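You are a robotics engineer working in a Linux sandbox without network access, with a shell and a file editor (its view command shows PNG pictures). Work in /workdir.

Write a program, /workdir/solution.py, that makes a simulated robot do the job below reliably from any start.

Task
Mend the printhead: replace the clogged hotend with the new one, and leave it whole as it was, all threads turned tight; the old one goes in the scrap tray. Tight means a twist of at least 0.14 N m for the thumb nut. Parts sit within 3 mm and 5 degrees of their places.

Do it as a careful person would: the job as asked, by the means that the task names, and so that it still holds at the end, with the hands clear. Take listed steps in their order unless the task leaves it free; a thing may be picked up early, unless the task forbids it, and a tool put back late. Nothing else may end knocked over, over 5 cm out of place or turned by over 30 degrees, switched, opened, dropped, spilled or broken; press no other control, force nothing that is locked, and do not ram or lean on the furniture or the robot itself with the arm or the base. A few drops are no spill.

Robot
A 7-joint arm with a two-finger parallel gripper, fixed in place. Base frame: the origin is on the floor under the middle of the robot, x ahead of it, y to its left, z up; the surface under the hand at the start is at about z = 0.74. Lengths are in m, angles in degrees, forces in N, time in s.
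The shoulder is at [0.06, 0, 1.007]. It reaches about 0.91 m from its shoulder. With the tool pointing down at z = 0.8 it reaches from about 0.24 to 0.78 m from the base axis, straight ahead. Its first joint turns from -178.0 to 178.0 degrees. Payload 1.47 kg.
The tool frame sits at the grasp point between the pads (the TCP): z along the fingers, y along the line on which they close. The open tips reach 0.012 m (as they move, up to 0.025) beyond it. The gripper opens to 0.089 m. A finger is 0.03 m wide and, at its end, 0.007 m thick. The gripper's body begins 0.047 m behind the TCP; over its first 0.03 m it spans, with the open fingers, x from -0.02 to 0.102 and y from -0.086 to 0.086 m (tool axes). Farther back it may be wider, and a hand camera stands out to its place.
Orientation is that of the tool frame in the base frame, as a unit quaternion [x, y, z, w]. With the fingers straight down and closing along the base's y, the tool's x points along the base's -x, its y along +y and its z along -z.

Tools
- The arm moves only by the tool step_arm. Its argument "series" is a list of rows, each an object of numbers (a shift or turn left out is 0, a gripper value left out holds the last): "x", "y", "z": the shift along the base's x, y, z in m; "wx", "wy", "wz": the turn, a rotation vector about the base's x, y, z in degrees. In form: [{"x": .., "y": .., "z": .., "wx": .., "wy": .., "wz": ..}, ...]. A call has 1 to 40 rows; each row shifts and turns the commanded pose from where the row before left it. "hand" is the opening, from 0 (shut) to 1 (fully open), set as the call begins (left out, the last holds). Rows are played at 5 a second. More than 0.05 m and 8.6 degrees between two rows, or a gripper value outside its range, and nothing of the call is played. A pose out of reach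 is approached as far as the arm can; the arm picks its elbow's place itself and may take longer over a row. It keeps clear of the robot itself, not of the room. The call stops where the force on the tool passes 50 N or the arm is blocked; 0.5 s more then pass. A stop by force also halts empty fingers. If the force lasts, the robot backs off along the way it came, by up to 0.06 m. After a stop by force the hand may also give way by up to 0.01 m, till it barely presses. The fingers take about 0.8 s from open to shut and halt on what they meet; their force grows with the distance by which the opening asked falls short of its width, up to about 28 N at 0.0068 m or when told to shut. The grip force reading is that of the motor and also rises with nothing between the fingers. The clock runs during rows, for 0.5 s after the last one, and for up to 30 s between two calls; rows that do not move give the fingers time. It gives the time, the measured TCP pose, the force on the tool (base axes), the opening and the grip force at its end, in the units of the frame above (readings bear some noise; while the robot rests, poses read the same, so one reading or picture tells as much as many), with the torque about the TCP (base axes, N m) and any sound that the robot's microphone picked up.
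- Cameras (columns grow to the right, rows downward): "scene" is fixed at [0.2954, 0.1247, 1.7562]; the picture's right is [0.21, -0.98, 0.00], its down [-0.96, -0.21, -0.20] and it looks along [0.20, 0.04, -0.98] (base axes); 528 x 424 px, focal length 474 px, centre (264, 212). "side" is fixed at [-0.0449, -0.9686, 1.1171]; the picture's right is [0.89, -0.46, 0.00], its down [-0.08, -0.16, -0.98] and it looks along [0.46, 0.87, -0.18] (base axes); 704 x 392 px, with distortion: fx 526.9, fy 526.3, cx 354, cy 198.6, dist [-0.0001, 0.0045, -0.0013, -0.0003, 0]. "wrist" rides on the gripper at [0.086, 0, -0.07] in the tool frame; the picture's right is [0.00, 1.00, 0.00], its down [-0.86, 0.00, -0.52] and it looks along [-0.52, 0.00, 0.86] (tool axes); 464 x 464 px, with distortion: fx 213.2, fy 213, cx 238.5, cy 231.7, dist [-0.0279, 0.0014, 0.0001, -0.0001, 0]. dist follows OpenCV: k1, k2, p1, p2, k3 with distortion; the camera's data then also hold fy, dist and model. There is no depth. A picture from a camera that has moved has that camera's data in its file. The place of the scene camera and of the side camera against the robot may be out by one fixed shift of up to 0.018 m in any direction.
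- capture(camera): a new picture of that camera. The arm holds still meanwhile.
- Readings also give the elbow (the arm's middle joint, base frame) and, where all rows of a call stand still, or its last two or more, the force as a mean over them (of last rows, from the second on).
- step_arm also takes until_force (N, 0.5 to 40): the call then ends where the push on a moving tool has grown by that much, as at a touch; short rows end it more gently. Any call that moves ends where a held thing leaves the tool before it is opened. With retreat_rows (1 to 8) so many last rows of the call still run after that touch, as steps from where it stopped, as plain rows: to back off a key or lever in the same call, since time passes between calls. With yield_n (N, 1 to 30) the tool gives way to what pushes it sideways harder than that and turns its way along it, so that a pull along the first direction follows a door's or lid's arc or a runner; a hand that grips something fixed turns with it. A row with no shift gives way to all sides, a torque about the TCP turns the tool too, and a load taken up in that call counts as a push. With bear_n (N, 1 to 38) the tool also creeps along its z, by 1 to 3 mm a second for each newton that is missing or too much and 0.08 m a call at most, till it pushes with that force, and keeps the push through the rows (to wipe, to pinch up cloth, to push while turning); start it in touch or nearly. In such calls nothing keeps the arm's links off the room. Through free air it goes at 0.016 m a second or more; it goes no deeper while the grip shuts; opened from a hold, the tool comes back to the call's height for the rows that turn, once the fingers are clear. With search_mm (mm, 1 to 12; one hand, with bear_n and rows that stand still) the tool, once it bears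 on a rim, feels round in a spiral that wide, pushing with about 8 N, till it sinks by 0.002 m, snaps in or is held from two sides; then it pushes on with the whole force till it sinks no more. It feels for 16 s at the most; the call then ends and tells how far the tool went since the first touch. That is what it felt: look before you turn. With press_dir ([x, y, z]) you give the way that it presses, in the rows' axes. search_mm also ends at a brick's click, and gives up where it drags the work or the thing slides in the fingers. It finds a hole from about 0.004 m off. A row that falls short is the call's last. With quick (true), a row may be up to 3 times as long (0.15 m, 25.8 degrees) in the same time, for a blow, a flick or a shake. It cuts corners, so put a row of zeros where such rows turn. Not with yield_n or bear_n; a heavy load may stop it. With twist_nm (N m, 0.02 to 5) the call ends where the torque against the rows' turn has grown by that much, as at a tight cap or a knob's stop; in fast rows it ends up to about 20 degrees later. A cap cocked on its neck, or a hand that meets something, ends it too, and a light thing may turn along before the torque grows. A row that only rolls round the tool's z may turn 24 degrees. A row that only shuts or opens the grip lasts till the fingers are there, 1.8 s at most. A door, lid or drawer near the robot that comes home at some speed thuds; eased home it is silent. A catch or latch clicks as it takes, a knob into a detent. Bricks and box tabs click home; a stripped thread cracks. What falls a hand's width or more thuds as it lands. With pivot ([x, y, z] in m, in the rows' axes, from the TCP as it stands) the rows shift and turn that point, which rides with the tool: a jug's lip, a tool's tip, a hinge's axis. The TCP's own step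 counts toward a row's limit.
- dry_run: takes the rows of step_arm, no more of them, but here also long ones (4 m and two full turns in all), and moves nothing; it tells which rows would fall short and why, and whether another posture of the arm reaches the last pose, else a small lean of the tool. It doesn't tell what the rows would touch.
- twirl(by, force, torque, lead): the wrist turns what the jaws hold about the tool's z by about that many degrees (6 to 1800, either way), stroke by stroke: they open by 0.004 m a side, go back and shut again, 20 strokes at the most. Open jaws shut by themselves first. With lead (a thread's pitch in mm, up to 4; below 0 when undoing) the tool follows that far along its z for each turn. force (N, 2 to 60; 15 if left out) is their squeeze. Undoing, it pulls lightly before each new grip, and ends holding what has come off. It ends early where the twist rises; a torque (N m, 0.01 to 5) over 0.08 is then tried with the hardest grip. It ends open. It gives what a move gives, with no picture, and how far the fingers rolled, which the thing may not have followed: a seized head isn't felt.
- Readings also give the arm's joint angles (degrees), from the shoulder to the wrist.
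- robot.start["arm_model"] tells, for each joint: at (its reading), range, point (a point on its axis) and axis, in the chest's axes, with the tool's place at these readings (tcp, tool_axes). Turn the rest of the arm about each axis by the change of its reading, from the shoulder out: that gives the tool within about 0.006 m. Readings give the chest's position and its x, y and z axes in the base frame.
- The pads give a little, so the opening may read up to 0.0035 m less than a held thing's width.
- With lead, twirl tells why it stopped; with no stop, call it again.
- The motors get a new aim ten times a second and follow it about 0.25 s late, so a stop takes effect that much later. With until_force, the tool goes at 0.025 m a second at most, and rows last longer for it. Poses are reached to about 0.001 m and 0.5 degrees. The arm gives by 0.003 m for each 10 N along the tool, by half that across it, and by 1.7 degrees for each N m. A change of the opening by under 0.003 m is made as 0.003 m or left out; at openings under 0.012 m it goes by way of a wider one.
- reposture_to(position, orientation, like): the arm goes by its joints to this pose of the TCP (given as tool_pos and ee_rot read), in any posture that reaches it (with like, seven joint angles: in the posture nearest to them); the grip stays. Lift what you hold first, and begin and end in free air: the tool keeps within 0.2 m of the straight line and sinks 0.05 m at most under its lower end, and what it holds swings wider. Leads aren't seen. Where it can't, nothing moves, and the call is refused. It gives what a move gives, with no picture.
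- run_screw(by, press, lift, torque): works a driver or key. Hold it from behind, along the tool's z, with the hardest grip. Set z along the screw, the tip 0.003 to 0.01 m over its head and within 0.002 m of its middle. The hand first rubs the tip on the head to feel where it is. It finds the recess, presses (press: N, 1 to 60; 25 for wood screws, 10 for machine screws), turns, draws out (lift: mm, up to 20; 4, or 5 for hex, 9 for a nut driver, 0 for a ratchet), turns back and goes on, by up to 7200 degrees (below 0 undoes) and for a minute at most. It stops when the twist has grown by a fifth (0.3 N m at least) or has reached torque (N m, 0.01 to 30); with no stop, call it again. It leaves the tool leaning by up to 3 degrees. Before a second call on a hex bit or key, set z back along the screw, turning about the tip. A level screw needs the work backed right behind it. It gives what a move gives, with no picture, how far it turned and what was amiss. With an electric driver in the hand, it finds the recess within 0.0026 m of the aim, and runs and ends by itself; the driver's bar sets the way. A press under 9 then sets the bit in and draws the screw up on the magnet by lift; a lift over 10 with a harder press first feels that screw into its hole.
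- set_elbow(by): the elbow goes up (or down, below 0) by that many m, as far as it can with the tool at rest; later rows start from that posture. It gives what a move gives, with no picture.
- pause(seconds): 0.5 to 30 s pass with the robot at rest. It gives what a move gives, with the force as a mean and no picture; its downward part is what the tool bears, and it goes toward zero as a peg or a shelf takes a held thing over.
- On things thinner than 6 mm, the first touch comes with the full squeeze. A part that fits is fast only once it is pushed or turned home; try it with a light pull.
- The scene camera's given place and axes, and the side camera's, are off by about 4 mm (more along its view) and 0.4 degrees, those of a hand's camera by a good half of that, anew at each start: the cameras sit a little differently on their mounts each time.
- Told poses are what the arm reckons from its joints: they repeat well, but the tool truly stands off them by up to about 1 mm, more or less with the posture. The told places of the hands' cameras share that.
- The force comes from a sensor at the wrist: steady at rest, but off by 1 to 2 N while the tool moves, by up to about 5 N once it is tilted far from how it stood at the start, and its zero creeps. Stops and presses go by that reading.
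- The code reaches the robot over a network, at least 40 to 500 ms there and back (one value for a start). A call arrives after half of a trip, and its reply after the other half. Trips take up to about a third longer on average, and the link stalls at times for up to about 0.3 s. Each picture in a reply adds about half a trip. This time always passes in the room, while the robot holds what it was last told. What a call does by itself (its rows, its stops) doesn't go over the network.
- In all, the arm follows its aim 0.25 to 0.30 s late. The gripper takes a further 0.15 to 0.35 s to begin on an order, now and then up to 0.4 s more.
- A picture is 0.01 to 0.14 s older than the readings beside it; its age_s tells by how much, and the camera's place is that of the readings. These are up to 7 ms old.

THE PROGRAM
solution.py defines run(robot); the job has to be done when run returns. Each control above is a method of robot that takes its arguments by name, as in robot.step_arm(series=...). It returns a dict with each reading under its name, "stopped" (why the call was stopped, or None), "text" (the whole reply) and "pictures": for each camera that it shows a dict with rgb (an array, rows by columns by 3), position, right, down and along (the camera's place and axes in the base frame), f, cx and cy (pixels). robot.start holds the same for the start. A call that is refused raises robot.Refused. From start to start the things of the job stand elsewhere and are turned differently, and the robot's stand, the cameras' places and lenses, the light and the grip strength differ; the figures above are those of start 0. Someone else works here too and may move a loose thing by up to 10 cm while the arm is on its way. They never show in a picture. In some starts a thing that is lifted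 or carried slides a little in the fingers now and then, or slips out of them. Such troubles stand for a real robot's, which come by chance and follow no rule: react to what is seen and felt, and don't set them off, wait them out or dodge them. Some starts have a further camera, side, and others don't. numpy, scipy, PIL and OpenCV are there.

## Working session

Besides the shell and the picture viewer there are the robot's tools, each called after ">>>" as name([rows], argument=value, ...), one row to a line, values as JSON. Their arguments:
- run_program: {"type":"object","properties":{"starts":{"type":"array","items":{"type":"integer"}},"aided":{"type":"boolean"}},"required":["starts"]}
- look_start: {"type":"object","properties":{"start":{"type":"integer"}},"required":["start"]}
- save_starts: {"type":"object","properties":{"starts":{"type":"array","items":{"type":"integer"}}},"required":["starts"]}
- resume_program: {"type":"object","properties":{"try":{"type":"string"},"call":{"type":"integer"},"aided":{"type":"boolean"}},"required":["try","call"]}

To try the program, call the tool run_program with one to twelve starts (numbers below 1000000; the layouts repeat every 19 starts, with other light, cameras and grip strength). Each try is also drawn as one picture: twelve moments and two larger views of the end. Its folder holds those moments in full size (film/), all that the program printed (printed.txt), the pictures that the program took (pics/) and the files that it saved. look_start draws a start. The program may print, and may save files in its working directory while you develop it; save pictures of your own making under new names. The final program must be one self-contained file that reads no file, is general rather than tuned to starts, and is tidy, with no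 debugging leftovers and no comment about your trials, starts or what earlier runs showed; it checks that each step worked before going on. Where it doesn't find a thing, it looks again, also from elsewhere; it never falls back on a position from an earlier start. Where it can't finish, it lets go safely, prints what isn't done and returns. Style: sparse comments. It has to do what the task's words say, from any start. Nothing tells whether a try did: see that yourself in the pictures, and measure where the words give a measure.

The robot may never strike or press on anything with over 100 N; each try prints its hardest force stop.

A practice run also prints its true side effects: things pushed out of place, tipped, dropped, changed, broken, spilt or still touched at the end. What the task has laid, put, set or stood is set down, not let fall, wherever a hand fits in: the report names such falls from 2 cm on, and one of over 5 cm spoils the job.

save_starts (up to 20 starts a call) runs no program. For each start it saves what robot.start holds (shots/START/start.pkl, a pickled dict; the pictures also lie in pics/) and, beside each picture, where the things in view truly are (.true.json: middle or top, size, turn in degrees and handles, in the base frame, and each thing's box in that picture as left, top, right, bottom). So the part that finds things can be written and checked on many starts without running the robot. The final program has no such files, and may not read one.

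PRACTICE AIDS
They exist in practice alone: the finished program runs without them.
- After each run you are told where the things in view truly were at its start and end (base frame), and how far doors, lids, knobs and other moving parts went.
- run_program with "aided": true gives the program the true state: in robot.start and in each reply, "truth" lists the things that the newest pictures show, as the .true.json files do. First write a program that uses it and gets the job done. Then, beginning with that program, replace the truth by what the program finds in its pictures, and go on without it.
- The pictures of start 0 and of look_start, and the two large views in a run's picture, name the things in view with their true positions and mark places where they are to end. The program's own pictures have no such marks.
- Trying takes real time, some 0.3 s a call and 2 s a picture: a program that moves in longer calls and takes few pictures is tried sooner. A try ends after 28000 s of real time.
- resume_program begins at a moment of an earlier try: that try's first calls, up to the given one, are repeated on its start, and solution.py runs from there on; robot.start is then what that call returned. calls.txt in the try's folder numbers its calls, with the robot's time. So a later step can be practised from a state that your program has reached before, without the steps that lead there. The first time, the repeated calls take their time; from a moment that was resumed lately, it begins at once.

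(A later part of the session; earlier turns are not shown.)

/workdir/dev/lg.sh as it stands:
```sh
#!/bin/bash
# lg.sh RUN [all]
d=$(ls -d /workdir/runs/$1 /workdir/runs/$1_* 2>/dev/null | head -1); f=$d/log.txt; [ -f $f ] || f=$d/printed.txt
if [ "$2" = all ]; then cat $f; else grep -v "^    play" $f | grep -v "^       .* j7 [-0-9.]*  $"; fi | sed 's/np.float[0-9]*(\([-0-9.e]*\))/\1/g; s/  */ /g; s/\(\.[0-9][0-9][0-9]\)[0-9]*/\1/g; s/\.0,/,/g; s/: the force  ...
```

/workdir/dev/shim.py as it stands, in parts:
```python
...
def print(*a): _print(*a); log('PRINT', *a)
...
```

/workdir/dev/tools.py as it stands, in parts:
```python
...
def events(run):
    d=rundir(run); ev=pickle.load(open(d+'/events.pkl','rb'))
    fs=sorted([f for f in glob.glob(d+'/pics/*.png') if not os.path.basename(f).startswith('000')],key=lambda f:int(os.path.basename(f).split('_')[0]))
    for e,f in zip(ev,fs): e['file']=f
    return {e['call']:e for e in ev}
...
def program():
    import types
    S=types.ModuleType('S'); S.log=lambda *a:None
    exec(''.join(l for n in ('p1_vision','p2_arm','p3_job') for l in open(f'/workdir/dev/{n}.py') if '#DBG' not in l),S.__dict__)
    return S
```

View /workdir/pics/v.png

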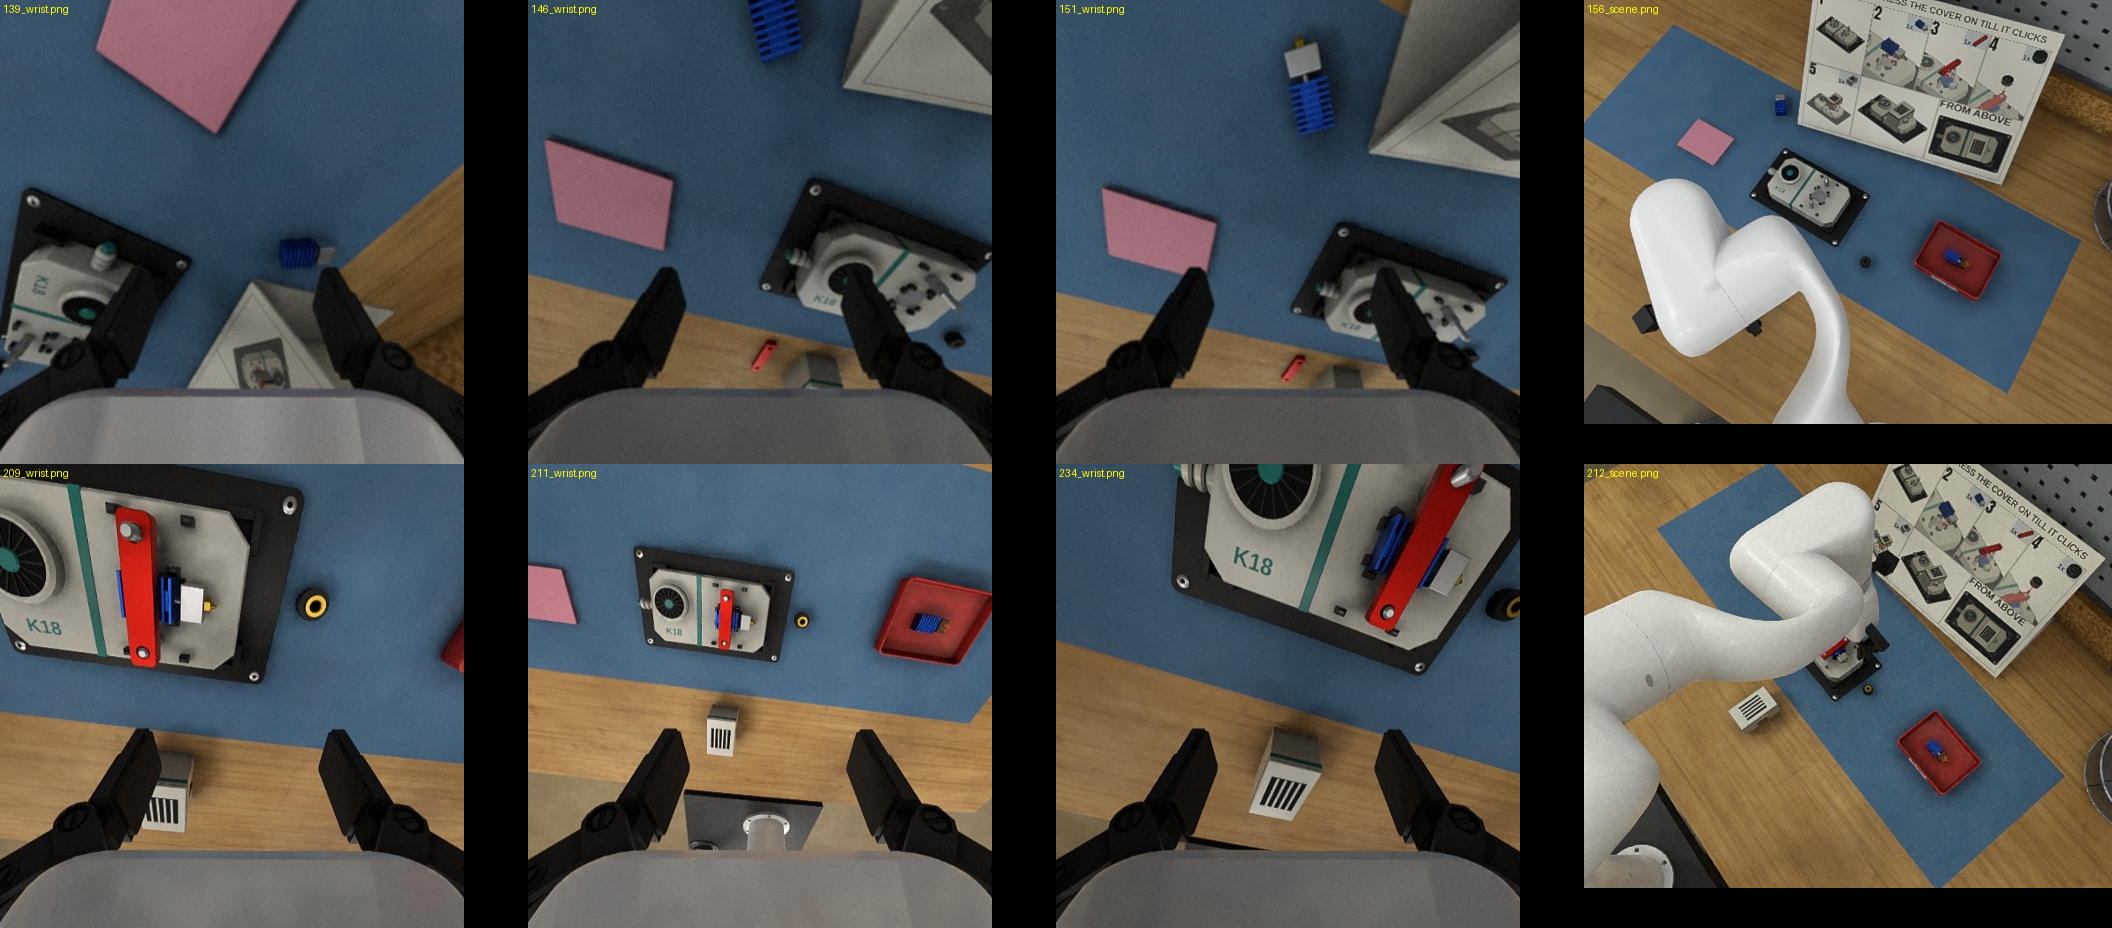

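>>> run_program(starts=[1900,1901,1902,1903,1905,1907,1908,1909,1910,1912,1913,1914], aided=true)

```text
start 1900: the program ran to its end; ended at 699 s after 224 calls; force stops 0; side effects: ph cover is still touched; picture: runs/020_start1900/film.png
truly, at the start (base frame, m): new hotend middle [0.481, 0.26, 0.748], turned 40.0 degrees; head cover middle [0.59, 0.126, 0.792], turned -90.0 degrees; clogged hotend middle [0.59, 0.115, 0.778], turned -90.0 degrees; scrap tray top [0.62, -0.15, 0.744], turned 90.0 degrees; scrap tray middle [0.62, -0.15, 0.751], turned -90.0 degrees
truly, at the end (base frame, m): new hotend middle [0.59, 0.115, 0.778], turned -90.0 degrees; head cover middle [0.589, 0.126, 0.793], turned -90.0 degrees; clogged hotend middle [0.619, -0.149, 0.752], turned -91.0 degrees; scrap tray top [0.62, -0.15, 0.744], turned 90.0 degrees; leaflet middle [0.789, 0.255, 0.873], turned -87.0 degrees; small pad middle [0.58, 0.39, 0.742], turned -90.0 degrees; scrap tray middle [0.62, -0.15, 0.751], turned -90.0 degrees
Trying again: there is no room to grip the thumb nut.
Not done: the cover does not go in.

start 1901: the program ran to its end; ended at 766 s after 225 calls; force stops 0; side effects: none; picture: runs/020_start1901/film.png
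truly, at the start (base frame, m): new hotend middle [0.631, 0.273, 0.748], turned 84.0 degrees; head cover middle [0.59, 0.026, 0.792], turned -90.0 degrees; clogged hotend middle [0.59, 0.015, 0.778], turned -90.0 degrees; scrap tray top [0.62, -0.25, 0.744], turned 90.0 degrees; scrap tray middle [0.62, -0.25, 0.751], turned -90.0 degrees
truly, at the end (base frame, m): new hotend middle [0.59, 0.015, 0.778], turned -90.0 degrees; head cover middle [0.59, 0.026, 0.792], turned -90.0 degrees; clogged hotend middle [0.621, -0.25, 0.752], turned 90.0 degrees; scrap tray top [0.62, -0.25, 0.744], turned 90.0 degrees; leaflet middle [0.785, 0.151, 0.873], turned -86.0 degrees; small pad middle [0.58, 0.293, 0.742], turned -89.0 degrees; scrap tray middle [0.62, -0.25, 0.751], turned -90.0 degrees
The printhead is mended.

start 1902: the program ran to its end; ended at 715 s after 232 calls; force stops 0; side effects: none; picture: runs/020_start1902/film.png
truly, at the start (base frame, m): new hotend middle [0.762, 0.105, 0.748], turned 133.0 degrees; head cover middle [0.64, -0.024, 0.792], turned -90.0 degrees; clogged hotend middle [0.64, -0.035, 0.778], turned -90.0 degrees; scrap tray top [0.67, -0.3, 0.744], turned 90.0 degrees; scrap tray middle [0.67, -0.3, 0.751], turned -90.0 degrees; small pad middle [0.63, 0.24, 0.742], turned -90.0 degrees; leaflet middle [0.92, 0.031, 0.873], turned -94.0 degrees
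truly, at the end (base frame, m): new hotend middle [0.64, -0.035, 0.778], turned -90.0 degrees; head cover middle [0.64, -0.024, 0.792], turned -90.0 degrees; clogged hotend middle [0.674, -0.299, 0.752], turned 90.0 degrees; scrap tray top [0.67, -0.3, 0.744], turned 90.0 degrees; leaflet middle [0.92, 0.031, 0.873], turned -94.0 degrees; small pad middle [0.63, 0.24, 0.742], turned -90.0 degrees; scrap tray middle [0.67, -0.3, 0.751], turned -90.0 degrees
Trying again: there is no room to grip the new hotend.
The printhead is mended.

start 1903: the program ran to its end; ended at 754 s after 226 calls; force stops 0; side effects: none; picture: runs/020_start1903/film.png
truly, at the start (base frame, m): new hotend middle [0.642, 0.361, 0.748], turned 176.0 degrees; head cover middle [0.64, 0.176, 0.792], turned -90.0 degrees; clogged hotend middle [0.64, 0.165, 0.778], turned -90.0 degrees; scrap tray top [0.67, -0.1, 0.744], turned 90.0 degrees; small pad middle [0.63, 0.44, 0.742], turned -90.0 degrees
truly, at the end (base frame, m): new hotend middle [0.64, 0.165, 0.778], turned -90.0 degrees; head cover middle [0.64, 0.176, 0.792], turned -90.0 degrees; clogged hotend middle [0.669, -0.101, 0.752], turned -90.0 degrees; scrap tray top [0.67, -0.1, 0.744], turned 90.0 degrees; leaflet middle [0.872, 0.238, 0.873], turned -83.0 degrees; small pad middle [0.63, 0.44, 0.742], turned -90.0 degrees; scrap tray middle [0.67, -0.1, 0.751], turned -90.0 degrees
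Trying again: there is no room to grip the thumb nut.
The printhead is mended.

start 1905: the program ran to its end; ended at 809 s after 238 calls; force stops 0; side effects: none; picture: runs/020_start1905/film.png
truly, at the start (base frame, m): new hotend middle [0.714, 0.245, 0.748], turned 35.0 degrees; head cover middle [0.64, 0.076, 0.792], turned -90.0 degrees; clogged hotend middle [0.64, 0.065, 0.778], turned -90.0 degrees; scrap tray top [0.67, -0.2, 0.744], turned 90.0 degrees
truly, at the end (base frame, m): new hotend middle [0.64, 0.065, 0.778], turned -90.0 degrees; head cover middle [0.64, 0.076, 0.792], turned -90.0 degrees; clogged hotend middle [0.67, -0.198, 0.752], turned -90.0 degrees; scrap tray top [0.67, -0.2, 0.744], turned 90.0 degrees; leaflet middle [0.899, 0.023, 0.873], turned -77.0 degrees; small pad middle [0.63, 0.34, 0.742], turned -90.0 degrees; scrap tray middle [0.67, -0.2, 0.751], turned -90.0 degrees
The printhead is mended.

start 1907: the program ran to its end; ended at 725 s after 219 calls; force stops 0; side effects: none; picture: runs/020_start1907/film.png
truly, at the start (base frame, m): new hotend middle [0.495, 0.355, 0.748], turned -161.0 degrees; head cover middle [0.59, 0.226, 0.792], turned -90.0 degrees; clogged hotend middle [0.59, 0.215, 0.778], turned -90.0 degrees; scrap tray top [0.62, -0.05, 0.744], turned 90.0 degrees; small pad middle [0.58, 0.49, 0.742], turned -90.0 degrees
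truly, at the end (base frame, m): new hotend middle [0.59, 0.215, 0.778], turned -90.0 degrees; head cover middle [0.59, 0.226, 0.792], turned -90.0 degrees; clogged hotend middle [0.62, -0.051, 0.752], turned -90.0 degrees; scrap tray top [0.62, -0.05, 0.744], turned 90.0 degrees; leaflet middle [0.824, 0.123, 0.873], turned -96.0 degrees; small pad middle [0.58, 0.49, 0.742], turned -90.0 degrees; scrap tray middle [0.62, -0.05, 0.751], turned -90.0 degrees
The printhead is mended.

start 1908: the program ran to its end; ended at 676 s after 220 calls; force stops 0; side effects: none; picture: runs/020_start1908/film.png
truly, at the start (base frame, m): new hotend middle [0.572, 0.467, 0.748], turned 31.0 degrees; head cover middle [0.64, 0.126, 0.792], turned -90.0 degrees; clogged hotend middle [0.64, 0.115, 0.778], turned -90.0 degrees; scrap tray top [0.67, -0.15, 0.744], turned 90.0 degrees
truly, at the end (base frame, m): new hotend middle [0.64, 0.115, 0.778], turned -90.0 degrees; head cover middle [0.64, 0.126, 0.792], turned -90.0 degrees; clogged hotend middle [0.67, -0.148, 0.752], turned -91.0 degrees; scrap tray top [0.67, -0.15, 0.744], turned 90.0 degrees; leaflet middle [0.866, 0.248, 0.873], turned -88.0 degrees; small pad middle [0.63, 0.39, 0.742], turned -90.0 degrees; scrap tray middle [0.67, -0.15, 0.751], turned -90.0 degrees
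The printhead is mended.

start 1909: the program ran to its end; ended at 720 s after 221 calls; force stops 0; side effects: none; picture: runs/020_start1909/film.png
truly, at the start (base frame, m): new hotend middle [0.585, 0.275, 0.753], turned -132.0 degrees; head cover middle [0.59, 0.076, 0.792], turned -90.0 degrees; clogged hotend middle [0.59, 0.065, 0.778], turned -90.0 degrees; scrap tray top [0.62, -0.2, 0.744], turned 90.0 degrees; small pad middle [0.574, 0.318, 0.742], turned -97.0 degrees
truly, at the end (base frame, m): new hotend middle [0.59, 0.065, 0.778], turned -90.0 degrees; head cover middle [0.59, 0.076, 0.792], turned -90.0 degrees; clogged hotend middle [0.619, -0.199, 0.752], turned -89.0 degrees; scrap tray top [0.62, -0.2, 0.744], turned 90.0 degrees; leaflet middle [0.828, -0.006, 0.873], turned -99.0 degrees; small pad middle [0.574, 0.318, 0.742], turned -97.0 degrees; scrap tray middle [0.62, -0.2, 0.751], turned -90.0 degrees
The printhead is mended.

start 1910: the program ran to its end; ended at 407 s after 133 calls; force stops 0; side effects: ph new is still touched; picture: runs/020_start1910/film.png
truly, at the start (base frame, m): new hotend middle [0.702, 0.027, 0.748], turned 66.0 degrees; head cover middle [0.59, 0.126, 0.792], turned -90.0 degrees; clogged hotend middle [0.59, 0.115, 0.778], turned -90.0 degrees; scrap tray top [0.62, -0.15, 0.744], turned 90.0 degrees; scrap tray middle [0.62, -0.15, 0.751], turned -90.0 degrees
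truly, at the end (base frame, m): new hotend middle [0.589, 0.115, 0.782], turned -89.0 degrees; thumb nut middle [0.534, -0.009, 0.747], turned 88.0 degrees; head cover middle [0.395, 0.124, 0.761], turned -90.0 degrees; clogged hotend middle [0.623, -0.149, 0.752], turned -90.0 degrees; scrap tray top [0.62, -0.15, 0.744], turned 90.0 degrees; scrap tray middle [0.62, -0.15, 0.751], turned -90.0 degrees; small pad middle [0.58, 0.39, 0.742], turned -90.0 degrees; leaflet middle [0.887, 0.111, 0.873], turned -84.0 degrees
Not done: the new hotend does not go in.

start 1912: the program ran to its end; ended at 699 s after 222 calls; force stops 0; side effects: none; picture: runs/020_start1912/film.png
truly, at the start (base frame, m): new hotend middle [0.577, 0.302, 0.748], turned 75.0 degrees; head cover middle [0.64, 0.126, 0.792], turned -90.0 degrees; clogged hotend middle [0.64, 0.115, 0.778], turned -90.0 degrees; scrap tray top [0.67, -0.15, 0.744], turned 90.0 degrees; small pad middle [0.63, 0.39, 0.742], turned -90.0 degrees
truly, at the end (base frame, m): new hotend middle [0.64, 0.115, 0.778], turned -90.0 degrees; head cover middle [0.64, 0.126, 0.792], turned -90.0 degrees; clogged hotend middle [0.669, -0.15, 0.752], turned -90.0 degrees; scrap tray top [0.67, -0.15, 0.744], turned 90.0 degrees; leaflet middle [0.874, 0.145, 0.873], turned -90.0 degrees; small pad middle [0.63, 0.39, 0.742], turned -90.0 degrees; scrap tray middle [0.67, -0.15, 0.751], turned -90.0 degrees
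The printhead is mended.

start 1913: the program ran to its end; ended at 735 s after 220 calls; force stops 0; side effects: none; picture: runs/020_start1913/film.png
truly, at the start (base frame, m): new hotend middle [0.673, 0.392, 0.748], turned -147.0 degrees; head cover middle [0.64, 0.226, 0.792], turned -90.0 degrees; clogged hotend middle [0.64, 0.215, 0.778], turned -90.0 degrees; scrap tray top [0.67, -0.05, 0.744], turned 90.0 degrees; scrap tray middle [0.67, -0.05, 0.751], turned -90.0 degrees
truly, at the end (base frame, m): new hotend middle [0.64, 0.215, 0.778], turned -90.0 degrees; head cover middle [0.64, 0.226, 0.792], turned -90.0 degrees; clogged hotend middle [0.67, -0.051, 0.752], turned -90.0 degrees; scrap tray top [0.67, -0.05, 0.744], turned 90.0 degrees; leaflet middle [0.889, 0.287, 0.873], turned -79.0 degrees; small pad middle [0.63, 0.49, 0.742], turned -90.0 degrees; scrap tray middle [0.67, -0.05, 0.751], turned -90.0 degrees
The printhead is mended.

start 1914: the program ran to its end; ended at 834 s after 232 calls; force stops 0; side effects: ph cover is still touched; picture: runs/020_start1914/film.png
truly, at the start (base frame, m): new hotend middle [0.73, 0.191, 0.748], turned -64.0 degrees; head cover middle [0.64, 0.026, 0.792], turned -90.0 degrees; clogged hotend middle [0.64, 0.015, 0.778], turned -90.0 degrees; scrap tray top [0.67, -0.25, 0.744], turned 90.0 degrees; scrap tray middle [0.67, -0.25, 0.751], turned -90.0 degrees
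truly, at the end (base frame, m): new hotend middle [0.64, 0.015, 0.778], turned -91.0 degrees; head cover middle [0.64, 0.026, 0.793], turned -90.0 degrees; clogged hotend middle [0.672, -0.25, 0.752], turned 91.0 degrees; scrap tray top [0.67, -0.25, 0.744], turned 90.0 degrees; leaflet middle [0.915, 0.067, 0.873], turned -92.0 degrees; small pad middle [0.63, 0.29, 0.742], turned -90.0 degrees; scrap tray middle [0.67, -0.25, 0.751], turned -90.0 degrees
Trying again: the cover slipped out of the fingers.
Not done: the cover does not go in.
```

>>> run_program(starts=[19000,19001,19003,19005,19007,19008,19009,19010,19012,19014,19015,19016], aided=true)

```text
start 19000: the program ran to its end; ended at 93 s after 39 calls; force stops 0; side effects: ph cover is still touched; picture: runs/021_start19000/film.png
truly, at the start (base frame, m): new hotend middle [0.481, 0.26, 0.748], turned 40.0 degrees; head cover middle [0.59, 0.126, 0.792], turned -90.0 degrees; clogged hotend middle [0.59, 0.115, 0.778], turned -90.0 degrees; scrap tray top [0.62, -0.15, 0.744], turned 90.0 degrees; small pad middle [0.58, 0.39, 0.742], turned -90.0 degrees; leaflet middle [0.789, 0.255, 0.873], turned -87.0 degrees
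truly, at the end (base frame, m): new hotend middle [0.481, 0.26, 0.748], turned 40.0 degrees; clamp bar middle [0.59, 0.126, 0.79], turned -90.0 degrees; thumb nut middle [0.616, 0.126, 0.801], turned -90.0 degrees; head cover middle [0.395, 0.126, 0.782], turned -90.0 degrees; clogged hotend middle [0.59, 0.115, 0.778], turned -90.0 degrees; scrap tray top [0.62, -0.15, 0.744], turned 90.0 degrees; small pad middle [0.58, 0.39, 0.742], turned -90.0 degrees; scrap tray middle [0.62, -0.15, 0.751], turned -90.0 degrees; leaflet middle [0.789, 0.255, 0.873], turned -87.0 degrees
Trying again: there is no level ground for the cover.
Not done: no recovery yet.

start 19001: the program ran to its end; ended at 691 s after 221 calls; force stops 0; side effects: none; picture: runs/021_start19001/film.png
truly, at the start (base frame, m): new hotend middle [0.631, 0.273, 0.748], turned 84.0 degrees; head cover middle [0.59, 0.026, 0.792], turned -90.0 degrees; clogged hotend middle [0.59, 0.015, 0.778], turned -90.0 degrees; scrap tray top [0.62, -0.25, 0.744], turned 90.0 degrees; scrap tray middle [0.62, -0.25, 0.751], turned -90.0 degrees
truly, at the end (base frame, m): new hotend middle [0.59, 0.015, 0.778], turned -90.0 degrees; head cover middle [0.59, 0.026, 0.792], turned -90.0 degrees; clogged hotend middle [0.621, -0.249, 0.752], turned 90.0 degrees; scrap tray top [0.62, -0.25, 0.744], turned 90.0 degrees; leaflet middle [0.785, 0.151, 0.873], turned -86.0 degrees; small pad middle [0.58, 0.292, 0.742], turned -90.0 degrees; scrap tray middle [0.62, -0.25, 0.751], turned -90.0 degrees
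The printhead is mended.

start 19003: the program ran to its end; ended at 792 s after 253 calls; force stops 0; side effects: none; picture: runs/021_start19003/film.png
truly, at the start (base frame, m): new hotend middle [0.641, 0.361, 0.748], turned 176.0 degrees; head cover middle [0.64, 0.176, 0.792], turned -90.0 degrees; clogged hotend middle [0.64, 0.165, 0.778], turned -90.0 degrees; scrap tray top [0.67, -0.1, 0.744], turned 90.0 degrees
truly, at the end (base frame, m): new hotend middle [0.64, 0.165, 0.778], turned -90.0 degrees; head cover middle [0.64, 0.176, 0.792], turned -90.0 degrees; clogged hotend middle [0.671, -0.099, 0.752], turned -90.0 degrees; scrap tray top [0.67, -0.1, 0.744], turned 90.0 degrees; leaflet middle [0.872, 0.238, 0.873], turned -83.0 degrees; small pad middle [0.63, 0.44, 0.742], turned -90.0 degrees; scrap tray middle [0.67, -0.1, 0.751], turned -90.0 degrees
Trying again: the thumb nut slipped out of the fingers.
Trying again: there is no room to grip the thumb nut.
The printhead is mended.

start 19005: the program ran to its end; ended at 753 s after 222 calls; force stops 0; side effects: none; picture: runs/021_start19005/film.png
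truly, at the start (base frame, m): new hotend middle [0.714, 0.245, 0.748], turned 35.0 degrees; head cover middle [0.64, 0.076, 0.792], turned -90.0 degrees; clogged hotend middle [0.64, 0.065, 0.778], turned -90.0 degrees; scrap tray top [0.67, -0.2, 0.744], turned 90.0 degrees; scrap tray middle [0.67, -0.2, 0.751], turned -90.0 degrees; leaflet middle [0.899, 0.023, 0.873], turned -77.0 degrees
truly, at the end (base frame, m): new hotend middle [0.64, 0.065, 0.778], turned -90.0 degrees; head cover middle [0.64, 0.076, 0.792], turned -90.0 degrees; clogged hotend middle [0.67, -0.198, 0.752], turned -90.0 degrees; scrap tray top [0.67, -0.2, 0.744], turned 90.0 degrees; leaflet middle [0.899, 0.023, 0.873], turned -77.0 degrees; small pad middle [0.63, 0.34, 0.742], turned -90.0 degrees; scrap tray middle [0.67, -0.2, 0.751], turned -90.0 degrees
The printhead is mended.

start 19007: the program ran to its end; ended at 830 s after 296 calls; force stops 0; side effects: none; picture: runs/021_start19007/film.png
truly, at the start (base frame, m): new hotend middle [0.495, 0.355, 0.748], turned -161.0 degrees; head cover middle [0.59, 0.226, 0.792], turned -90.0 degrees; clogged hotend middle [0.59, 0.215, 0.778], turned -90.0 degrees; scrap tray top [0.62, -0.05, 0.744], turned 90.0 degrees; scrap tray middle [0.62, -0.05, 0.751], turned -90.0 degrees
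truly, at the end (base frame, m): new hotend middle [0.59, 0.215, 0.778], turned -89.0 degrees; head cover middle [0.59, 0.226, 0.792], turned -90.0 degrees; clogged hotend middle [0.62, -0.048, 0.752], turned 90.0 degrees; scrap tray top [0.62, -0.05, 0.744], turned 90.0 degrees; leaflet middle [0.824, 0.123, 0.873], turned -96.0 degrees; small pad middle [0.58, 0.49, 0.742], turned -90.0 degrees; scrap tray middle [0.62, -0.05, 0.751], turned -90.0 degrees
Trying again: the clogged hotend slipped out of the fingers.
Trying again: there is no room to grip the clogged hotend.
Trying again: there is no room to grip the clogged hotend.
Trying again: there is no room to grip the clogged hotend.
Trying again: there is no room to grip the clogged hotend.
The printhead is mended.

start 19008: the program ran to its end; ended at 732 s after 245 calls; force stops 0; side effects: none; picture: runs/021_start19008/film.png
truly, at the start (base frame, m): new hotend middle [0.572, 0.467, 0.748], turned 31.0 degrees; head cover middle [0.64, 0.126, 0.792], turned -90.0 degrees; clogged hotend middle [0.64, 0.115, 0.778], turned -90.0 degrees; scrap tray top [0.67, -0.15, 0.744], turned 90.0 degrees; scrap tray middle [0.67, -0.15, 0.751], turned -90.0 degrees
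truly, at the end (base frame, m): new hotend middle [0.64, 0.115, 0.778], turned -90.0 degrees; head cover middle [0.64, 0.126, 0.792], turned -90.0 degrees; clogged hotend middle [0.67, -0.15, 0.752], turned 91.0 degrees; scrap tray top [0.67, -0.15, 0.744], turned 90.0 degrees; leaflet middle [0.866, 0.248, 0.873], turned -88.0 degrees; small pad middle [0.63, 0.39, 0.742], turned -90.0 degrees; scrap tray middle [0.67, -0.15, 0.751], turned -90.0 degrees
Trying again: the clogged hotend slipped out of the fingers.
The printhead is mended.

start 19009: the program ran to its end; ended at 700 s after 217 calls; force stops 0; side effects: none; picture: runs/021_start19009/film.png
truly, at the start (base frame, m): new hotend middle [0.585, 0.274, 0.753], turned -132.0 degrees; head cover middle [0.59, 0.076, 0.792], turned -90.0 degrees; clogged hotend middle [0.59, 0.065, 0.778], turned -90.0 degrees; scrap tray top [0.62, -0.2, 0.744], turned 90.0 degrees; scrap tray middle [0.62, -0.2, 0.751], turned -90.0 degrees
truly, at the end (base frame, m): new hotend middle [0.59, 0.065, 0.778], turned -90.0 degrees; head cover middle [0.59, 0.076, 0.792], turned -90.0 degrees; clogged hotend middle [0.62, -0.201, 0.752], turned -90.0 degrees; scrap tray top [0.62, -0.2, 0.744], turned 90.0 degrees; leaflet middle [0.828, -0.007, 0.873], turned -99.0 degrees; small pad middle [0.574, 0.318, 0.742], turned -97.0 degrees; scrap tray middle [0.62, -0.2, 0.751], turned -90.0 degrees
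The printhead is mended.

start 19010: the program ran to its end; ended at 668 s after 216 calls; force stops 0; side effects: none; picture: runs/021_start19010/film.png
truly, at the start (base frame, m): new hotend middle [0.702, 0.027, 0.748], turned 66.0 degrees; head cover middle [0.59, 0.126, 0.792], turned -90.0 degrees; clogged hotend middle [0.59, 0.115, 0.778], turned -90.0 degrees; scrap tray top [0.62, -0.15, 0.744], turned 90.0 degrees; small pad middle [0.58, 0.39, 0.742], turned -90.0 degrees
truly, at the end (base frame, m): new hotend middle [0.59, 0.115, 0.778], turned -90.0 degrees; head cover middle [0.59, 0.126, 0.792], turned -90.0 degrees; clogged hotend middle [0.62, -0.151, 0.752], turned -91.0 degrees; scrap tray top [0.62, -0.15, 0.744], turned 90.0 degrees; leaflet middle [0.887, 0.111, 0.873], turned -84.0 degrees; small pad middle [0.58, 0.39, 0.742], turned -90.0 degrees; scrap tray middle [0.62, -0.15, 0.751], turned -90.0 degrees
The printhead is mended.

start 19012: the program ran to its end; ended at 672 s after 222 calls; force stops 0; side effects: none; picture: runs/021_start19012/film.png
truly, at the start (base frame, m): new hotend middle [0.577, 0.301, 0.748], turned 75.0 degrees; head cover middle [0.64, 0.126, 0.792], turned -90.0 degrees; clogged hotend middle [0.64, 0.115, 0.778], turned -90.0 degrees; scrap tray top [0.67, -0.15, 0.744], turned 90.0 degrees; small pad middle [0.63, 0.39, 0.742], turned -90.0 degrees
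truly, at the end (base frame, m): new hotend middle [0.64, 0.115, 0.778], turned -90.0 degrees; head cover middle [0.64, 0.126, 0.792], turned -90.0 degrees; clogged hotend middle [0.67, -0.15, 0.752], turned -90.0 degrees; scrap tray top [0.67, -0.15, 0.744], turned 90.0 degrees; leaflet middle [0.874, 0.145, 0.873], turned -90.0 degrees; small pad middle [0.63, 0.39, 0.742], turned -90.0 degrees; scrap tray middle [0.67, -0.15, 0.751], turned -90.0 degrees
The printhead is mended.

start 19014: the program ran to its end; ended at 523 s after 172 calls; force stops 0; side effects: none; picture: runs/021_start19014/film.png
truly, at the start (base frame, m): new hotend middle [0.73, 0.191, 0.748], turned -65.0 degrees; head cover middle [0.64, 0.026, 0.792], turned -90.0 degrees; clogged hotend middle [0.64, 0.015, 0.778], turned -90.0 degrees; scrap tray top [0.67, -0.25, 0.744], turned 90.0 degrees; scrap tray middle [0.67, -0.25, 0.751], turned -90.0 degrees
truly, at the end (base frame, m): new hotend middle [0.73, 0.191, 0.748], turned -65.0 degrees; clamp bar middle [0.567, 0.207, 0.744], turned -90.0 degrees; thumb nut middle [0.582, -0.109, 0.747], turned -105.0 degrees; head cover middle [0.444, 0.028, 0.761], turned -90.0 degrees; clogged hotend middle [0.716, -0.112, 0.751], turned 122.0 degrees; scrap tray top [0.67, -0.25, 0.744], turned 90.0 degrees
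Trying again: the clogged hotend slipped out of the fingers.
Not done: the clogged hotend was not found.

start 19015: the program ran to its end; ended at 736 s after 232 calls; force stops 0; side effects: none; picture: runs/021_start19015/film.png
truly, at the start (base frame, m): new hotend middle [0.181, 0.687, 0.748], turned -69.0 degrees; head cover middle [0.363, 0.612, 0.792], turned -45.0 degrees; clogged hotend middle [0.371, 0.604, 0.778], turned -45.0 degrees; scrap tray top [0.58, 0.438, 0.744], turned 135.0 degrees
truly, at the end (base frame, m): new hotend middle [0.371, 0.604, 0.778], turned -45.0 degrees; head cover middle [0.363, 0.612, 0.792], turned -45.0 degrees; clogged hotend middle [0.581, 0.44, 0.752], turned -45.0 degrees; scrap tray top [0.58, 0.438, 0.744], turned 135.0 degrees; leaflet middle [0.428, 0.837, 0.873], turned -44.0 degrees; small pad middle [0.17, 0.792, 0.742], turned -45.0 degrees; scrap tray middle [0.58, 0.438, 0.751], turned -45.0 degrees
Trying again: there is no room to grip the thumb nut.
The printhead is mended.

start 19016: the program ran to its end; ended at 798 s after 246 calls; force stops 0; side effects: none; picture: runs/021_start19016/film.png
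truly, at the start (base frame, m): new hotend middle [0.653, 0.225, 0.748], turned 150.0 degrees; head cover middle [0.59, 0.076, 0.792], turned -90.0 degrees; clogged hotend middle [0.59, 0.065, 0.778], turned -90.0 degrees; scrap tray top [0.62, -0.2, 0.744], turned 90.0 degrees; scrap tray middle [0.62, -0.2, 0.751], turned -90.0 degrees
truly, at the end (base frame, m): new hotend middle [0.59, 0.065, 0.778], turned -90.0 degrees; head cover middle [0.59, 0.076, 0.792], turned -90.0 degrees; clogged hotend middle [0.617, -0.199, 0.755], turned 89.0 degrees; scrap tray top [0.62, -0.2, 0.744], turned 90.0 degrees; leaflet middle [0.907, 0.072, 0.873], turned -91.0 degrees; small pad middle [0.58, 0.34, 0.742], turned -90.0 degrees; scrap tray middle [0.62, -0.2, 0.751], turned -90.0 degrees
Trying again: the clogged hotend slipped out of the fingers.
The printhead is mended.
```

```bash
cd /workdir && for r in 019_start960 019_start962 020_start1914 021_start19003 021_start19007 021_start19008 021_start19014 021_start19016; do echo "== $r"; dev/lg.sh $r all | grep -B7 "slipped out" | grep -v "TRUE\|hold " | cut -c1-160; done; for r in 020_start1900 020_start1910 020_start1914 021_start19000; do echo "== $r"; dev/lg.sh $r | tail -12 | cut -c1-160; done
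```

```text
== 019_start960
 456.6 [528.7 -8.4 768. ] yaw -171.2 lean 0.1 F [-0.41 -0.25 0.1 ] w 0.019 j7 -6.0 
 play 4 {}
 458.2 [528.4 -8.4 781.1] yaw -171.2 lean 0.0 F [-0.8 -0.1 -0.1] w 0.019 j7 -6.4 
 play 12 {}
 460.6 [583.3 75.6 840.3] yaw -176.6 lean 0.2 F [-0.3 -0.3 0. ] w 0.0 j7 8.6 stopped in row 8: the held thing left the tool
PRINT Trying again: the thumb nut slipped out of the fingers.
== 019_start962
 322.4 [641.3 116.5 800. ] yaw 179.8 lean 0.2 F [-1.07 -0.38 0.74] w 0.048 j7 13.3 
 play 4 {}
 323.9 [641.5 116.6 815.1] yaw 179.8 lean 0.2 F [-1. -0.4 -0.6] w 0.048 j7 13.3 
 play 15 {}
 326.4 [662.1 -67.9 835.4] yaw 179.8 lean 0.2 F [-0.9 -0.2 -0.4] w 0.003 j7 -6.0 stopped in row 9: the held thing left the tool
PRINT Trying again: the clogged hotend slipped out of the fingers.
== 020_start1914
 763.9 [444.7 24.5 787.6] yaw 179.4 lean 0.1 F [-0.34 0.54 0.88] w 0.046 j7 2.6 
 play 4 {}
 765.7 [444.4 24.4 799.5] yaw 179.4 lean 0.1 F [-0.2 0.8 0.2] w 0.046 j7 3.5 
 play 13 {}
 768.6 [521.9 25.1 865.7] yaw 179.4 lean 0.3 F [-0.5 0.7 0.9] w 0.012 j7 2.1 stopped in row 7: the held thing left the tool
PRINT Trying again: the cover slipped out of the fingers.
== 021_start19003
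 300.5 [665.5 176.7 835.3] yaw 11.5 lean 0.9 F [ 0.16 -0.5 0.15] w 0.02 j7 -160.1 
 play 4 {}
 302.0 [665.9 176.7 847.2] yaw 11.5 lean 0.9 F [ 0.1 -0.5 -0.2] w 0.02 j7 -160.4 
 play 27 {}
 308.8 [578.6 41.9 779.5] yaw -149.7 lean 0.2 F [0.24 0.05 1.74] w 0.0 j7 -21.7 stopped in row 27: the held thing left the tool
PRINT Trying again: the thumb nut slipped out of the fingers.
== 021_start19007
 351.3 [591.4 213.9 799.7] yaw 179.8 lean 0.2 F [ 0.47 -0.1 -0.01] w 0.048 j7 26.5 
 play 4 {}
 352.7 [591.1 214. 814.9] yaw 179.7 lean 0.3 F [-0.1 -0.3 -0.3] w 0.048 j7 26.3 
 play 16 {}
 355.4 [608.2 59.1 842.6] yaw 179.8 lean 0.3 F [ 0.3 -0.5 -0.2] w 0.0 j7 8.5 stopped in row 9: the held thing left the tool
PRINT Trying again: the clogged hotend slipped out of the fingers.
== 021_start19008
 342.0 [640. 116.1 799.8] yaw -180.0 lean 0.2 F [-0.14 -0.35 0.73] w 0.048 j7 13.0 
 play 4 {}
 343.6 [640.6 116.3 815. ] yaw -180.0 lean 0.2 F [0. 0.1 0.3] w 0.048 j7 12.9 
 play 16 {}
 347.0 [ 666.6 -131.2 843.6] yaw -179.8 lean 5.2 F [ 0.4 -0.5 0.6] w 0.034 j7 -14.4 stopped in row 13: the held thing left the tool
PRINT Trying again: the clogged hotend slipped out of the fingers.
== 021_start19014
 339.3 [640.6 14.9 799.6] yaw 179.5 lean 0.3 F [ 0.04 -0.72 0.45] w 0.048 j7 3.1 
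 play 4 {}
 340.7 [641.2 15.5 814.4] yaw 179.5 lean 0.2 F [-0.1 -0.3 -0.4] w 0.048 j7 3.1 
 play 30 {}
 343.2 [648.9 -51.9 847.4] yaw 133.8 lean 0.2 F [-0.5 0.1 0.3] w 0.029 j7 38.5 stopped in row 9: the held thing left the tool
PRINT Trying again: the clogged hotend slipped out of the fingers.
== 021_start19016
 364.8 [590.4 65.3 799.4] yaw 179.8 lean 0.3 F [-0.15 -0.79 1.9 ] w 0.048 j7 13.2 
 play 4 {}
 366.5 [590.8 65.5 813.4] yaw 179.8 lean 0.2 F [ 0.1 -0.2 -0.1] w 0.048 j7 12.9 
 play 15 {}
 369.9 [ 613.9 -156.5 834.7] yaw 179.9 lean 0.3 F [-0.3 -0.5 0.1] w 0.022 j7 -12.8 stopped in row 11: the held thing left the tool
PRINT Trying again: the clogged hotend slipped out of the fingers.
== 020_start1900
 plan cover 0.35 [-0. 0. 26.5] -90 0 (0.046, 0.06, 0.0)
@wrist206 hover [ 0.39 -0.02 -0. ] 0.0 0.93
@wrist215 hold cover [-0.87 -0.17 0.56] [-0. -0.1 -0.1] 0.94
 TRUE hold [-0.3 0.1 -0.9] tilt 0 dyaw 0
@wrist217 hold cover [-0.69 -0.49 0.16] [-0.2 -0.2 -0.3] 0.9
 TRUE hold [ 0.3 -0.6 -0.9] tilt 0 dyaw 0
 head [-0.33 0.03 -0. ] 0.06 0.94
 690.2 [589.5 126.1 828.5] yaw -179.7 lean 0.1 F [-0.2 0.3 0.6] w 0.046 j7 15.6 stopped in row 22 TOUCH
 height 11.21 [0.24 0.13]
 699.0 [588.6 125.2 824.3] yaw 180.0 lean 0.5 F [-0.41 0.21 5.31] w 0.046 j7 15.9 stopped in row 3: it sank and bears again, or is held from two sides
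 height 7.01 [-0.66 -0.77]
PRINT Not done: the cover does not go in.
== 020_start1910
@wrist112 measured new hotend [696.7 15.8 748.2] yaw 67.1 tilt 3.0 0.84 | level [696.6 16.1 747.2] 0.82
 plan new hotend 2.58 [11.2 0. 19.1] -90 0 (0.048, 0.062, 0.0)
@wrist114 hover [1.65 0.26 0. ] 0.03 0.89
@wrist124 hold new hotend [-0.78 0.37 -0.16] [ 0.1 -1. 0. ] 0.9
 TRUE hold [ 1.5 0.2 -1.2] tilt 0 dyaw -1
@wrist126 hold new hotend [ 0.57 1.14 -0.01] [0.1 0.1 0.2] 0.88
 TRUE hold [ 1.7 0.4 -1. ] tilt 0 dyaw -1
 head [-0.07 -0.12 -0. ] -0.03 0.87
 389.3 [589.1 113.6 800.2] yaw -179.8 lean 0.0 F [-0.2 0.3 0.2] w 0.048 j7 16.3 stopped in row 5 TOUCH
 height 4.04 [-0.1 0.04]
 height 3.44 [-2.1 0.34]
PRINT Not done: the new hotend does not go in.
== 020_start1914
@wrist211 measured cover [464.3 22.8 760.3] yaw -95.5 tilt 0.3 0.92 | level [464.3 23. 760.5] 0.91
 plan cover 0.15 [-0. 0. 26.5] -90 0 (0.046, 0.06, 0.0)
@wrist213 hover [ 0.23 0.47 -0. ] 0.09 0.92
@wrist223 hold cover [-0.19 0.3 0.51] [ 0.2 -0.1 0.1] 0.93
 TRUE hold [ 0.2 -0. -1.2] tilt 0 dyaw 0
@wrist225 hold cover [-0.06 0.3 0.44] [ 0.2 -0.1 0.1] 0.91
 TRUE hold [-0.7 -0. -0.4] tilt 1 dyaw 0
 head [ 0.28 0.48 -0. ] -0.04 0.83
 815.4 [640.8 26. 827.8] yaw 179.8 lean 0.2 F [-1.1 0.5 0.9] w 0.046 j7 -2.5 stopped in row 22 TOUCH
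 height 10.96 [-0.07 0.29]
 height 6.36 [-0.57 0.59]
PRINT Not done: the cover does not go in.
== 021_start19000
@wrist25 measured new hotend [473.2 251.8 744.5] yaw 40.6 tilt 8.4 0.77 | level [472.2 251.1 747.4] 0.79
STEP take_off cover
@wrist27 plan cover 0.22 [-0. 0. 26.5] -90 0 (0.046, 0.06, 0.0)
@wrist29 head [ 0. -0.13 -0. ] -0.05 0.91
 81.9 [590.5 125.1 817.6] yaw -179.9 lean 0.4 F [-0.2 1.34 0.33] w 0.046 j7 38.2 ['heard: pop']
@wrist35 hold cover [-0.28 0.46 1.23] [ 0.2 -0.3 0.2] 0.89
 TRUE hold [-0.2 -0.7 -0.3] tilt 0 dyaw 0
@wrist37 hold cover [-0.33 0.44 0.76] [ 0.1 -0.4 0.2] 0.93
 TRUE hold [-0.5 -0.3 0.1] tilt 0 dyaw 0
 91.3 [396.1 124.6 798.8] yaw 179.7 lean 0.3 F [ 0.1 0.1 -0.1] w 0.046 j7 31.1 stopped in row 4 TOUCH
PRINT Trying again: there is no level ground for the cover.
PRINT Not done: no recovery yet.
```

```bash
cd /workdir/dev && python3 - <<'E'
from tools import *
for r,name in (('960','thumb nut'),('962','clogged hotend'),('1914','head cover'),('19003','thumb nut'),('19007','clogged hotend'),('19008','clogged hotend'),('19014','clogged hotend'),('19016','clogged hotend')):
    ev=events(r); last=None; print('==',r,name)
    for c,e in ev.items():
        for t in e['truth']:
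            if t['name']==name and 'centre' in t:
                k=(t['centre'],t['yaw'],t['tilt'],t['foot_top_z'])
                if k!=last: print('  ',c,*k, t['size'])
                last=k
E
```

```text
== 960 thumb nut
   33 [0.616, 0.126, 0.801] -90.0 0 [0.794, 0.808] [0.02, 0.02, 0.014]
   56 [0.616, 0.126, 0.824] -72.0 0 [0.817, 0.832] [0.02, 0.02, 0.014]
   58 [0.53, -0.009, 0.761] 88.0 0 [0.754, 0.769] [0.02, 0.02, 0.014]
   63 [0.53, -0.008, 0.747] 88.0 0 [0.74, 0.754] [0.02, 0.02, 0.014]
   177 [0.53, -0.007, 0.76] 88.0 0 [0.753, 0.767] [0.02, 0.02, 0.014]
   182 [0.595, 0.03, 0.747] 82.0 180 [0.74, 0.754] [0.02, 0.02, 0.014]
== 962 clogged hotend
   3 [0.64, 0.115, 0.778] -90.0 0 [0.77, 0.786] [0.048, 0.022, 0.016]
   91 [0.64, 0.115, 0.793] -90.0 0 [0.785, 0.801] [0.048, 0.022, 0.016]
   96 [0.654, -0.021, 0.748] -90.0 0 [0.74, 0.756] [0.048, 0.022, 0.016]
   123 [0.653, -0.02, 0.76] -90.0 0 [0.752, 0.768] [0.048, 0.022, 0.016]
   125 [0.67, -0.15, 0.802] -90.0 0 [0.794, 0.81] [0.048, 0.022, 0.016]
   127 [0.67, -0.149, 0.766] -90.0 1 [0.758, 0.774] [0.048, 0.022, 0.016]
   132 [0.671, -0.149, 0.752] -90.0 0 [0.744, 0.76] [0.048, 0.022, 0.016]
== 1914 head cover
   3 [0.64, 0.026, 0.792] -90.0 0 [0.77, 0.813] [0.046, 0.08, 0.043]
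   32 [0.64, 0.026, 0.837] -90.0 0 [0.816, 0.859] [0.046, 0.08, 0.043]
   34 [0.444, 0.025, 0.775] -90.0 0 [0.753, 0.797] [0.046, 0.08, 0.043]
   39 [0.444, 0.025, 0.761] -90.0 0 [0.74, 0.783] [0.046, 0.08, 0.043]
   203 [0.444, 0.024, 0.773] -91.0 0 [0.752, 0.795] [0.046, 0.08, 0.043]
   209 [0.464, 0.024, 0.761] -95.0 0 [0.74, 0.783] [0.046, 0.08, 0.043]
   223 [0.464, 0.023, 0.774] -95.0 0 [0.752, 0.795] [0.046, 0.08, 0.043]
   225 [0.64, 0.026, 0.839] -90.0 1 [0.818, 0.861] [0.046, 0.08, 0.043]
== 19003 thumb nut
   35 [0.666, 0.176, 0.801] -90.0 0 [0.794, 0.808] [0.02, 0.02, 0.014]
   58 [0.666, 0.177, 0.824] 68.0 2 [0.817, 0.832] [0.02, 0.02, 0.014]
   62 [0.58, 0.051, 0.747] -127.0 0 [0.74, 0.754] [0.02, 0.02, 0.014]
   75 [0.58, 0.052, 0.759] -128.0 0 [0.752, 0.766] [0.02, 0.02, 0.014]
   77 [0.535, 0.162, 0.761] 110.0 0 [0.754, 0.768] [0.02, 0.02, 0.014]
   82 [0.536, 0.163, 0.747] 110.0 0 [0.74, 0.754] [0.02, 0.02, 0.014]
   207 [0.536, 0.164, 0.759] 111.0 0 [0.752, 0.766] [0.02, 0.02, 0.014]
   209 [0.666, 0.178, 0.82] 134.0 0 [0.813, 0.827] [0.02, 0.02, 0.014]
   221 [0.666, 0.176, 0.801] 61.0 0 [0.793, 0.808] [0.02, 0.02, 0.014]
== 19007 clogged hotend
   3 [0.59, 0.215, 0.778] -90.0 0 [0.77, 0.786] [0.048, 0.022, 0.016]
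   98 [0.589, 0.215, 0.793] -90.0 0 [0.785, 0.801] [0.048, 0.022, 0.016]
   103 [0.601, 0.159, 0.761] 91.0 143 [0.74, 0.782] [0.048, 0.022, 0.016]
   173 [0.601, 0.158, 0.773] 91.0 145 [0.752, 0.795] [0.048, 0.022, 0.016]
   175 [0.62, -0.048, 0.798] 90.0 180 [0.79, 0.806] [0.048, 0.022, 0.016]
   177 [0.62, -0.047, 0.761] 90.0 180 [0.752, 0.769] [0.048, 0.022, 0.016]
   182 [0.62, -0.048, 0.752] 90.0 180 [0.744, 0.76] [0.048, 0.022, 0.016]
== 19008 clogged hotend
   3 [0.64, 0.115, 0.778] -90.0 0 [0.77, 0.786] [0.048, 0.022, 0.016]
   98 [0.64, 0.115, 0.793] -90.0 0 [0.785, 0.801] [0.048, 0.022, 0.016]
   104 [0.685, -0.007, 0.748] 80.0 180 [0.74, 0.756] [0.048, 0.022, 0.016]
   122 [0.686, -0.008, 0.76] 80.0 180 [0.752, 0.768] [0.048, 0.022, 0.016]
   124 [0.67, -0.149, 0.798] 90.0 174 [0.789, 0.808] [0.048, 0.022, 0.016]
   126 [0.67, -0.15, 0.762] 90.0 175 [0.753, 0.772] [0.048, 0.022, 0.016]
   131 [0.67, -0.15, 0.752] 91.0 180 [0.744, 0.76] [0.048, 0.022, 0.016]
== 19014 clogged hotend
   3 [0.64, 0.015, 0.778] -90.0 0 [0.77, 0.786] [0.048, 0.022, 0.016]
   93 [0.641, 0.015, 0.793] -90.0 0 [0.785, 0.801] [0.048, 0.022, 0.016]
   99 [0.716, -0.112, 0.751] 122.0 90 [0.74, 0.762] [0.048, 0.022, 0.016]
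== 19016 clogged hotend
   3 [0.59, 0.065, 0.778] -90.0 0 [0.77, 0.786] [0.048, 0.022, 0.016]
   100 [0.591, 0.065, 0.792] -90.0 1 [0.784, 0.801] [0.048, 0.022, 0.016]
   106 [0.594, -0.111, 0.751] 164.0 90 [0.74, 0.762] [0.048, 0.022, 0.016]
   124 [0.593, -0.11, 0.764] 164.0 90 [0.753, 0.775] [0.048, 0.022, 0.016]
   126 [0.619, -0.198, 0.801] 91.0 107 [0.788, 0.814] [0.048, 0.022, 0.016]
   128 [0.619, -0.199, 0.765] 91.0 107 [0.752, 0.778] [0.048, 0.022, 0.016]
   133 [0.617, -0.199, 0.755] 89.0 90 [0.744, 0.766] [0.048, 0.022, 0.016]
```

```bash
cd /workdir/dev && cat > slides.py <<'E'
from tools import *
import sys
S=program()
for d in sorted(glob.glob('/workdir/runs/'+sys.argv[1])):
    if not os.path.exists(d+'/events.pkl'): continue
    ev=events(os.path.basename(d)); prev=None; out=[]
    for c,e in ev.items():
        if 'part' not in e: continue
        name={'cover':'head cover'}.get(e['part'],e['part'])
        t=[t for t in e['truth'] if t['name']==name and 'centre' in t]
        if not t: prev=None; continue
        p=(np.array(t[0]['centre'])-e['tool'][:3,3])@e['tool'][:3,:3]*1e3
        if prev and prev[0]==name and c-prev[1]<=4:
            dlt=p-prev[2]
            if np.abs(dlt).max()>1.9 or abs(t[0]['tilt']-prev[3])>3: out.append(f"{name}@{c} {np.round(dlt,1)} tilt {prev[3]}->{t[0]['tilt']}")
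        prev=(name,c,p,t[0]['tilt'])
    print(os.path.basename(d),out)
E
python3 slides.py '0[12][901]_*'
```

```text
019_start951 []
019_start952 ['thumb nut@196 [-0.   0.4  0.4] tilt 5->1']
019_start953 []
019_start955 []
019_start957 ['thumb nut@58 [ -0.1   0.3 -38.7] tilt 0->1', 'clogged hotend@98 [ 0.2 -0.2  0.2] tilt 0->6', 'new hotend@119 [0.1 0.1 2.3] tilt 0->0']
019_start958 ['thumb nut@58 [ 1.9 -1.4 -0.1] tilt 0->1']
019_start959 ['clogged hotend@101 [-0.   0.  -0.2] tilt 0->4']
019_start960 []
019_start962 ['thumb nut@54 [-1.6  2.6 -1. ] tilt 0->1', 'new hotend@151 [0.3 2.7 0.5] tilt 0->0', 'thumb nut@205 [  1.5  -0.  -38.6] tilt 1->1']
019_start963 []
019_start964 ['head cover@37 [ 0.4 -0.3 12.9] tilt 0->0']
019_start966 []
020_start1900 ['clogged hotend@102 [ 0.1  0.4 -0.5] tilt 0->6']
020_start1901 ['thumb nut@58 [ 0.1 -2.4  0.1] tilt 0->1', 'clogged hotend@102 [-2.   2.5 -1. ] tilt 0->4', 'new hotend@126 [ 0.9 -2.6 -0.5] tilt 0->1']
020_start1902 ['clogged hotend@100 [ 0.   0.9 -0.5] tilt 0->4']
020_start1903 []
020_start1905 ['thumb nut@198 [-0.6  0.3  0.2] tilt 0->8']
020_start1907 []
020_start1908 []
020_start1909 []
020_start1910 []
020_start1912 []
020_start1913 []
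020_start1914 ['clogged hotend@97 [-0.6 -0.1  0.1] tilt 0->5']
021_start19000 []
021_start19001 []
021_start19003 ['clamp bar@96 [-0.5  0.3  2.1] tilt 0->2']
021_start19005 ['thumb nut@179 [ 0.5  0.3 -0.6] tilt 0->10']
021_start19007 ['clogged hotend@177 [ 1.  -0.3 -0.8] tilt 145->180']
021_start19008 ['clogged hotend@126 [-0.2  0.2 -0. ] tilt 180->175']
021_start19009 []
021_start19010 ['clogged hotend@96 [-0.8 -0.1  0.2] tilt 1->6']
021_start19012 []
021_start19014 []
021_start19015 ['thumb nut@58 [1.2 3.1 0.7] tilt 1->1']
021_start19016 ['clogged hotend@128 [-1.9 -0.1  0.6] tilt 90->107', 'new hotend@152 [-0.5 -0.   2.9] tilt 0->1']
```

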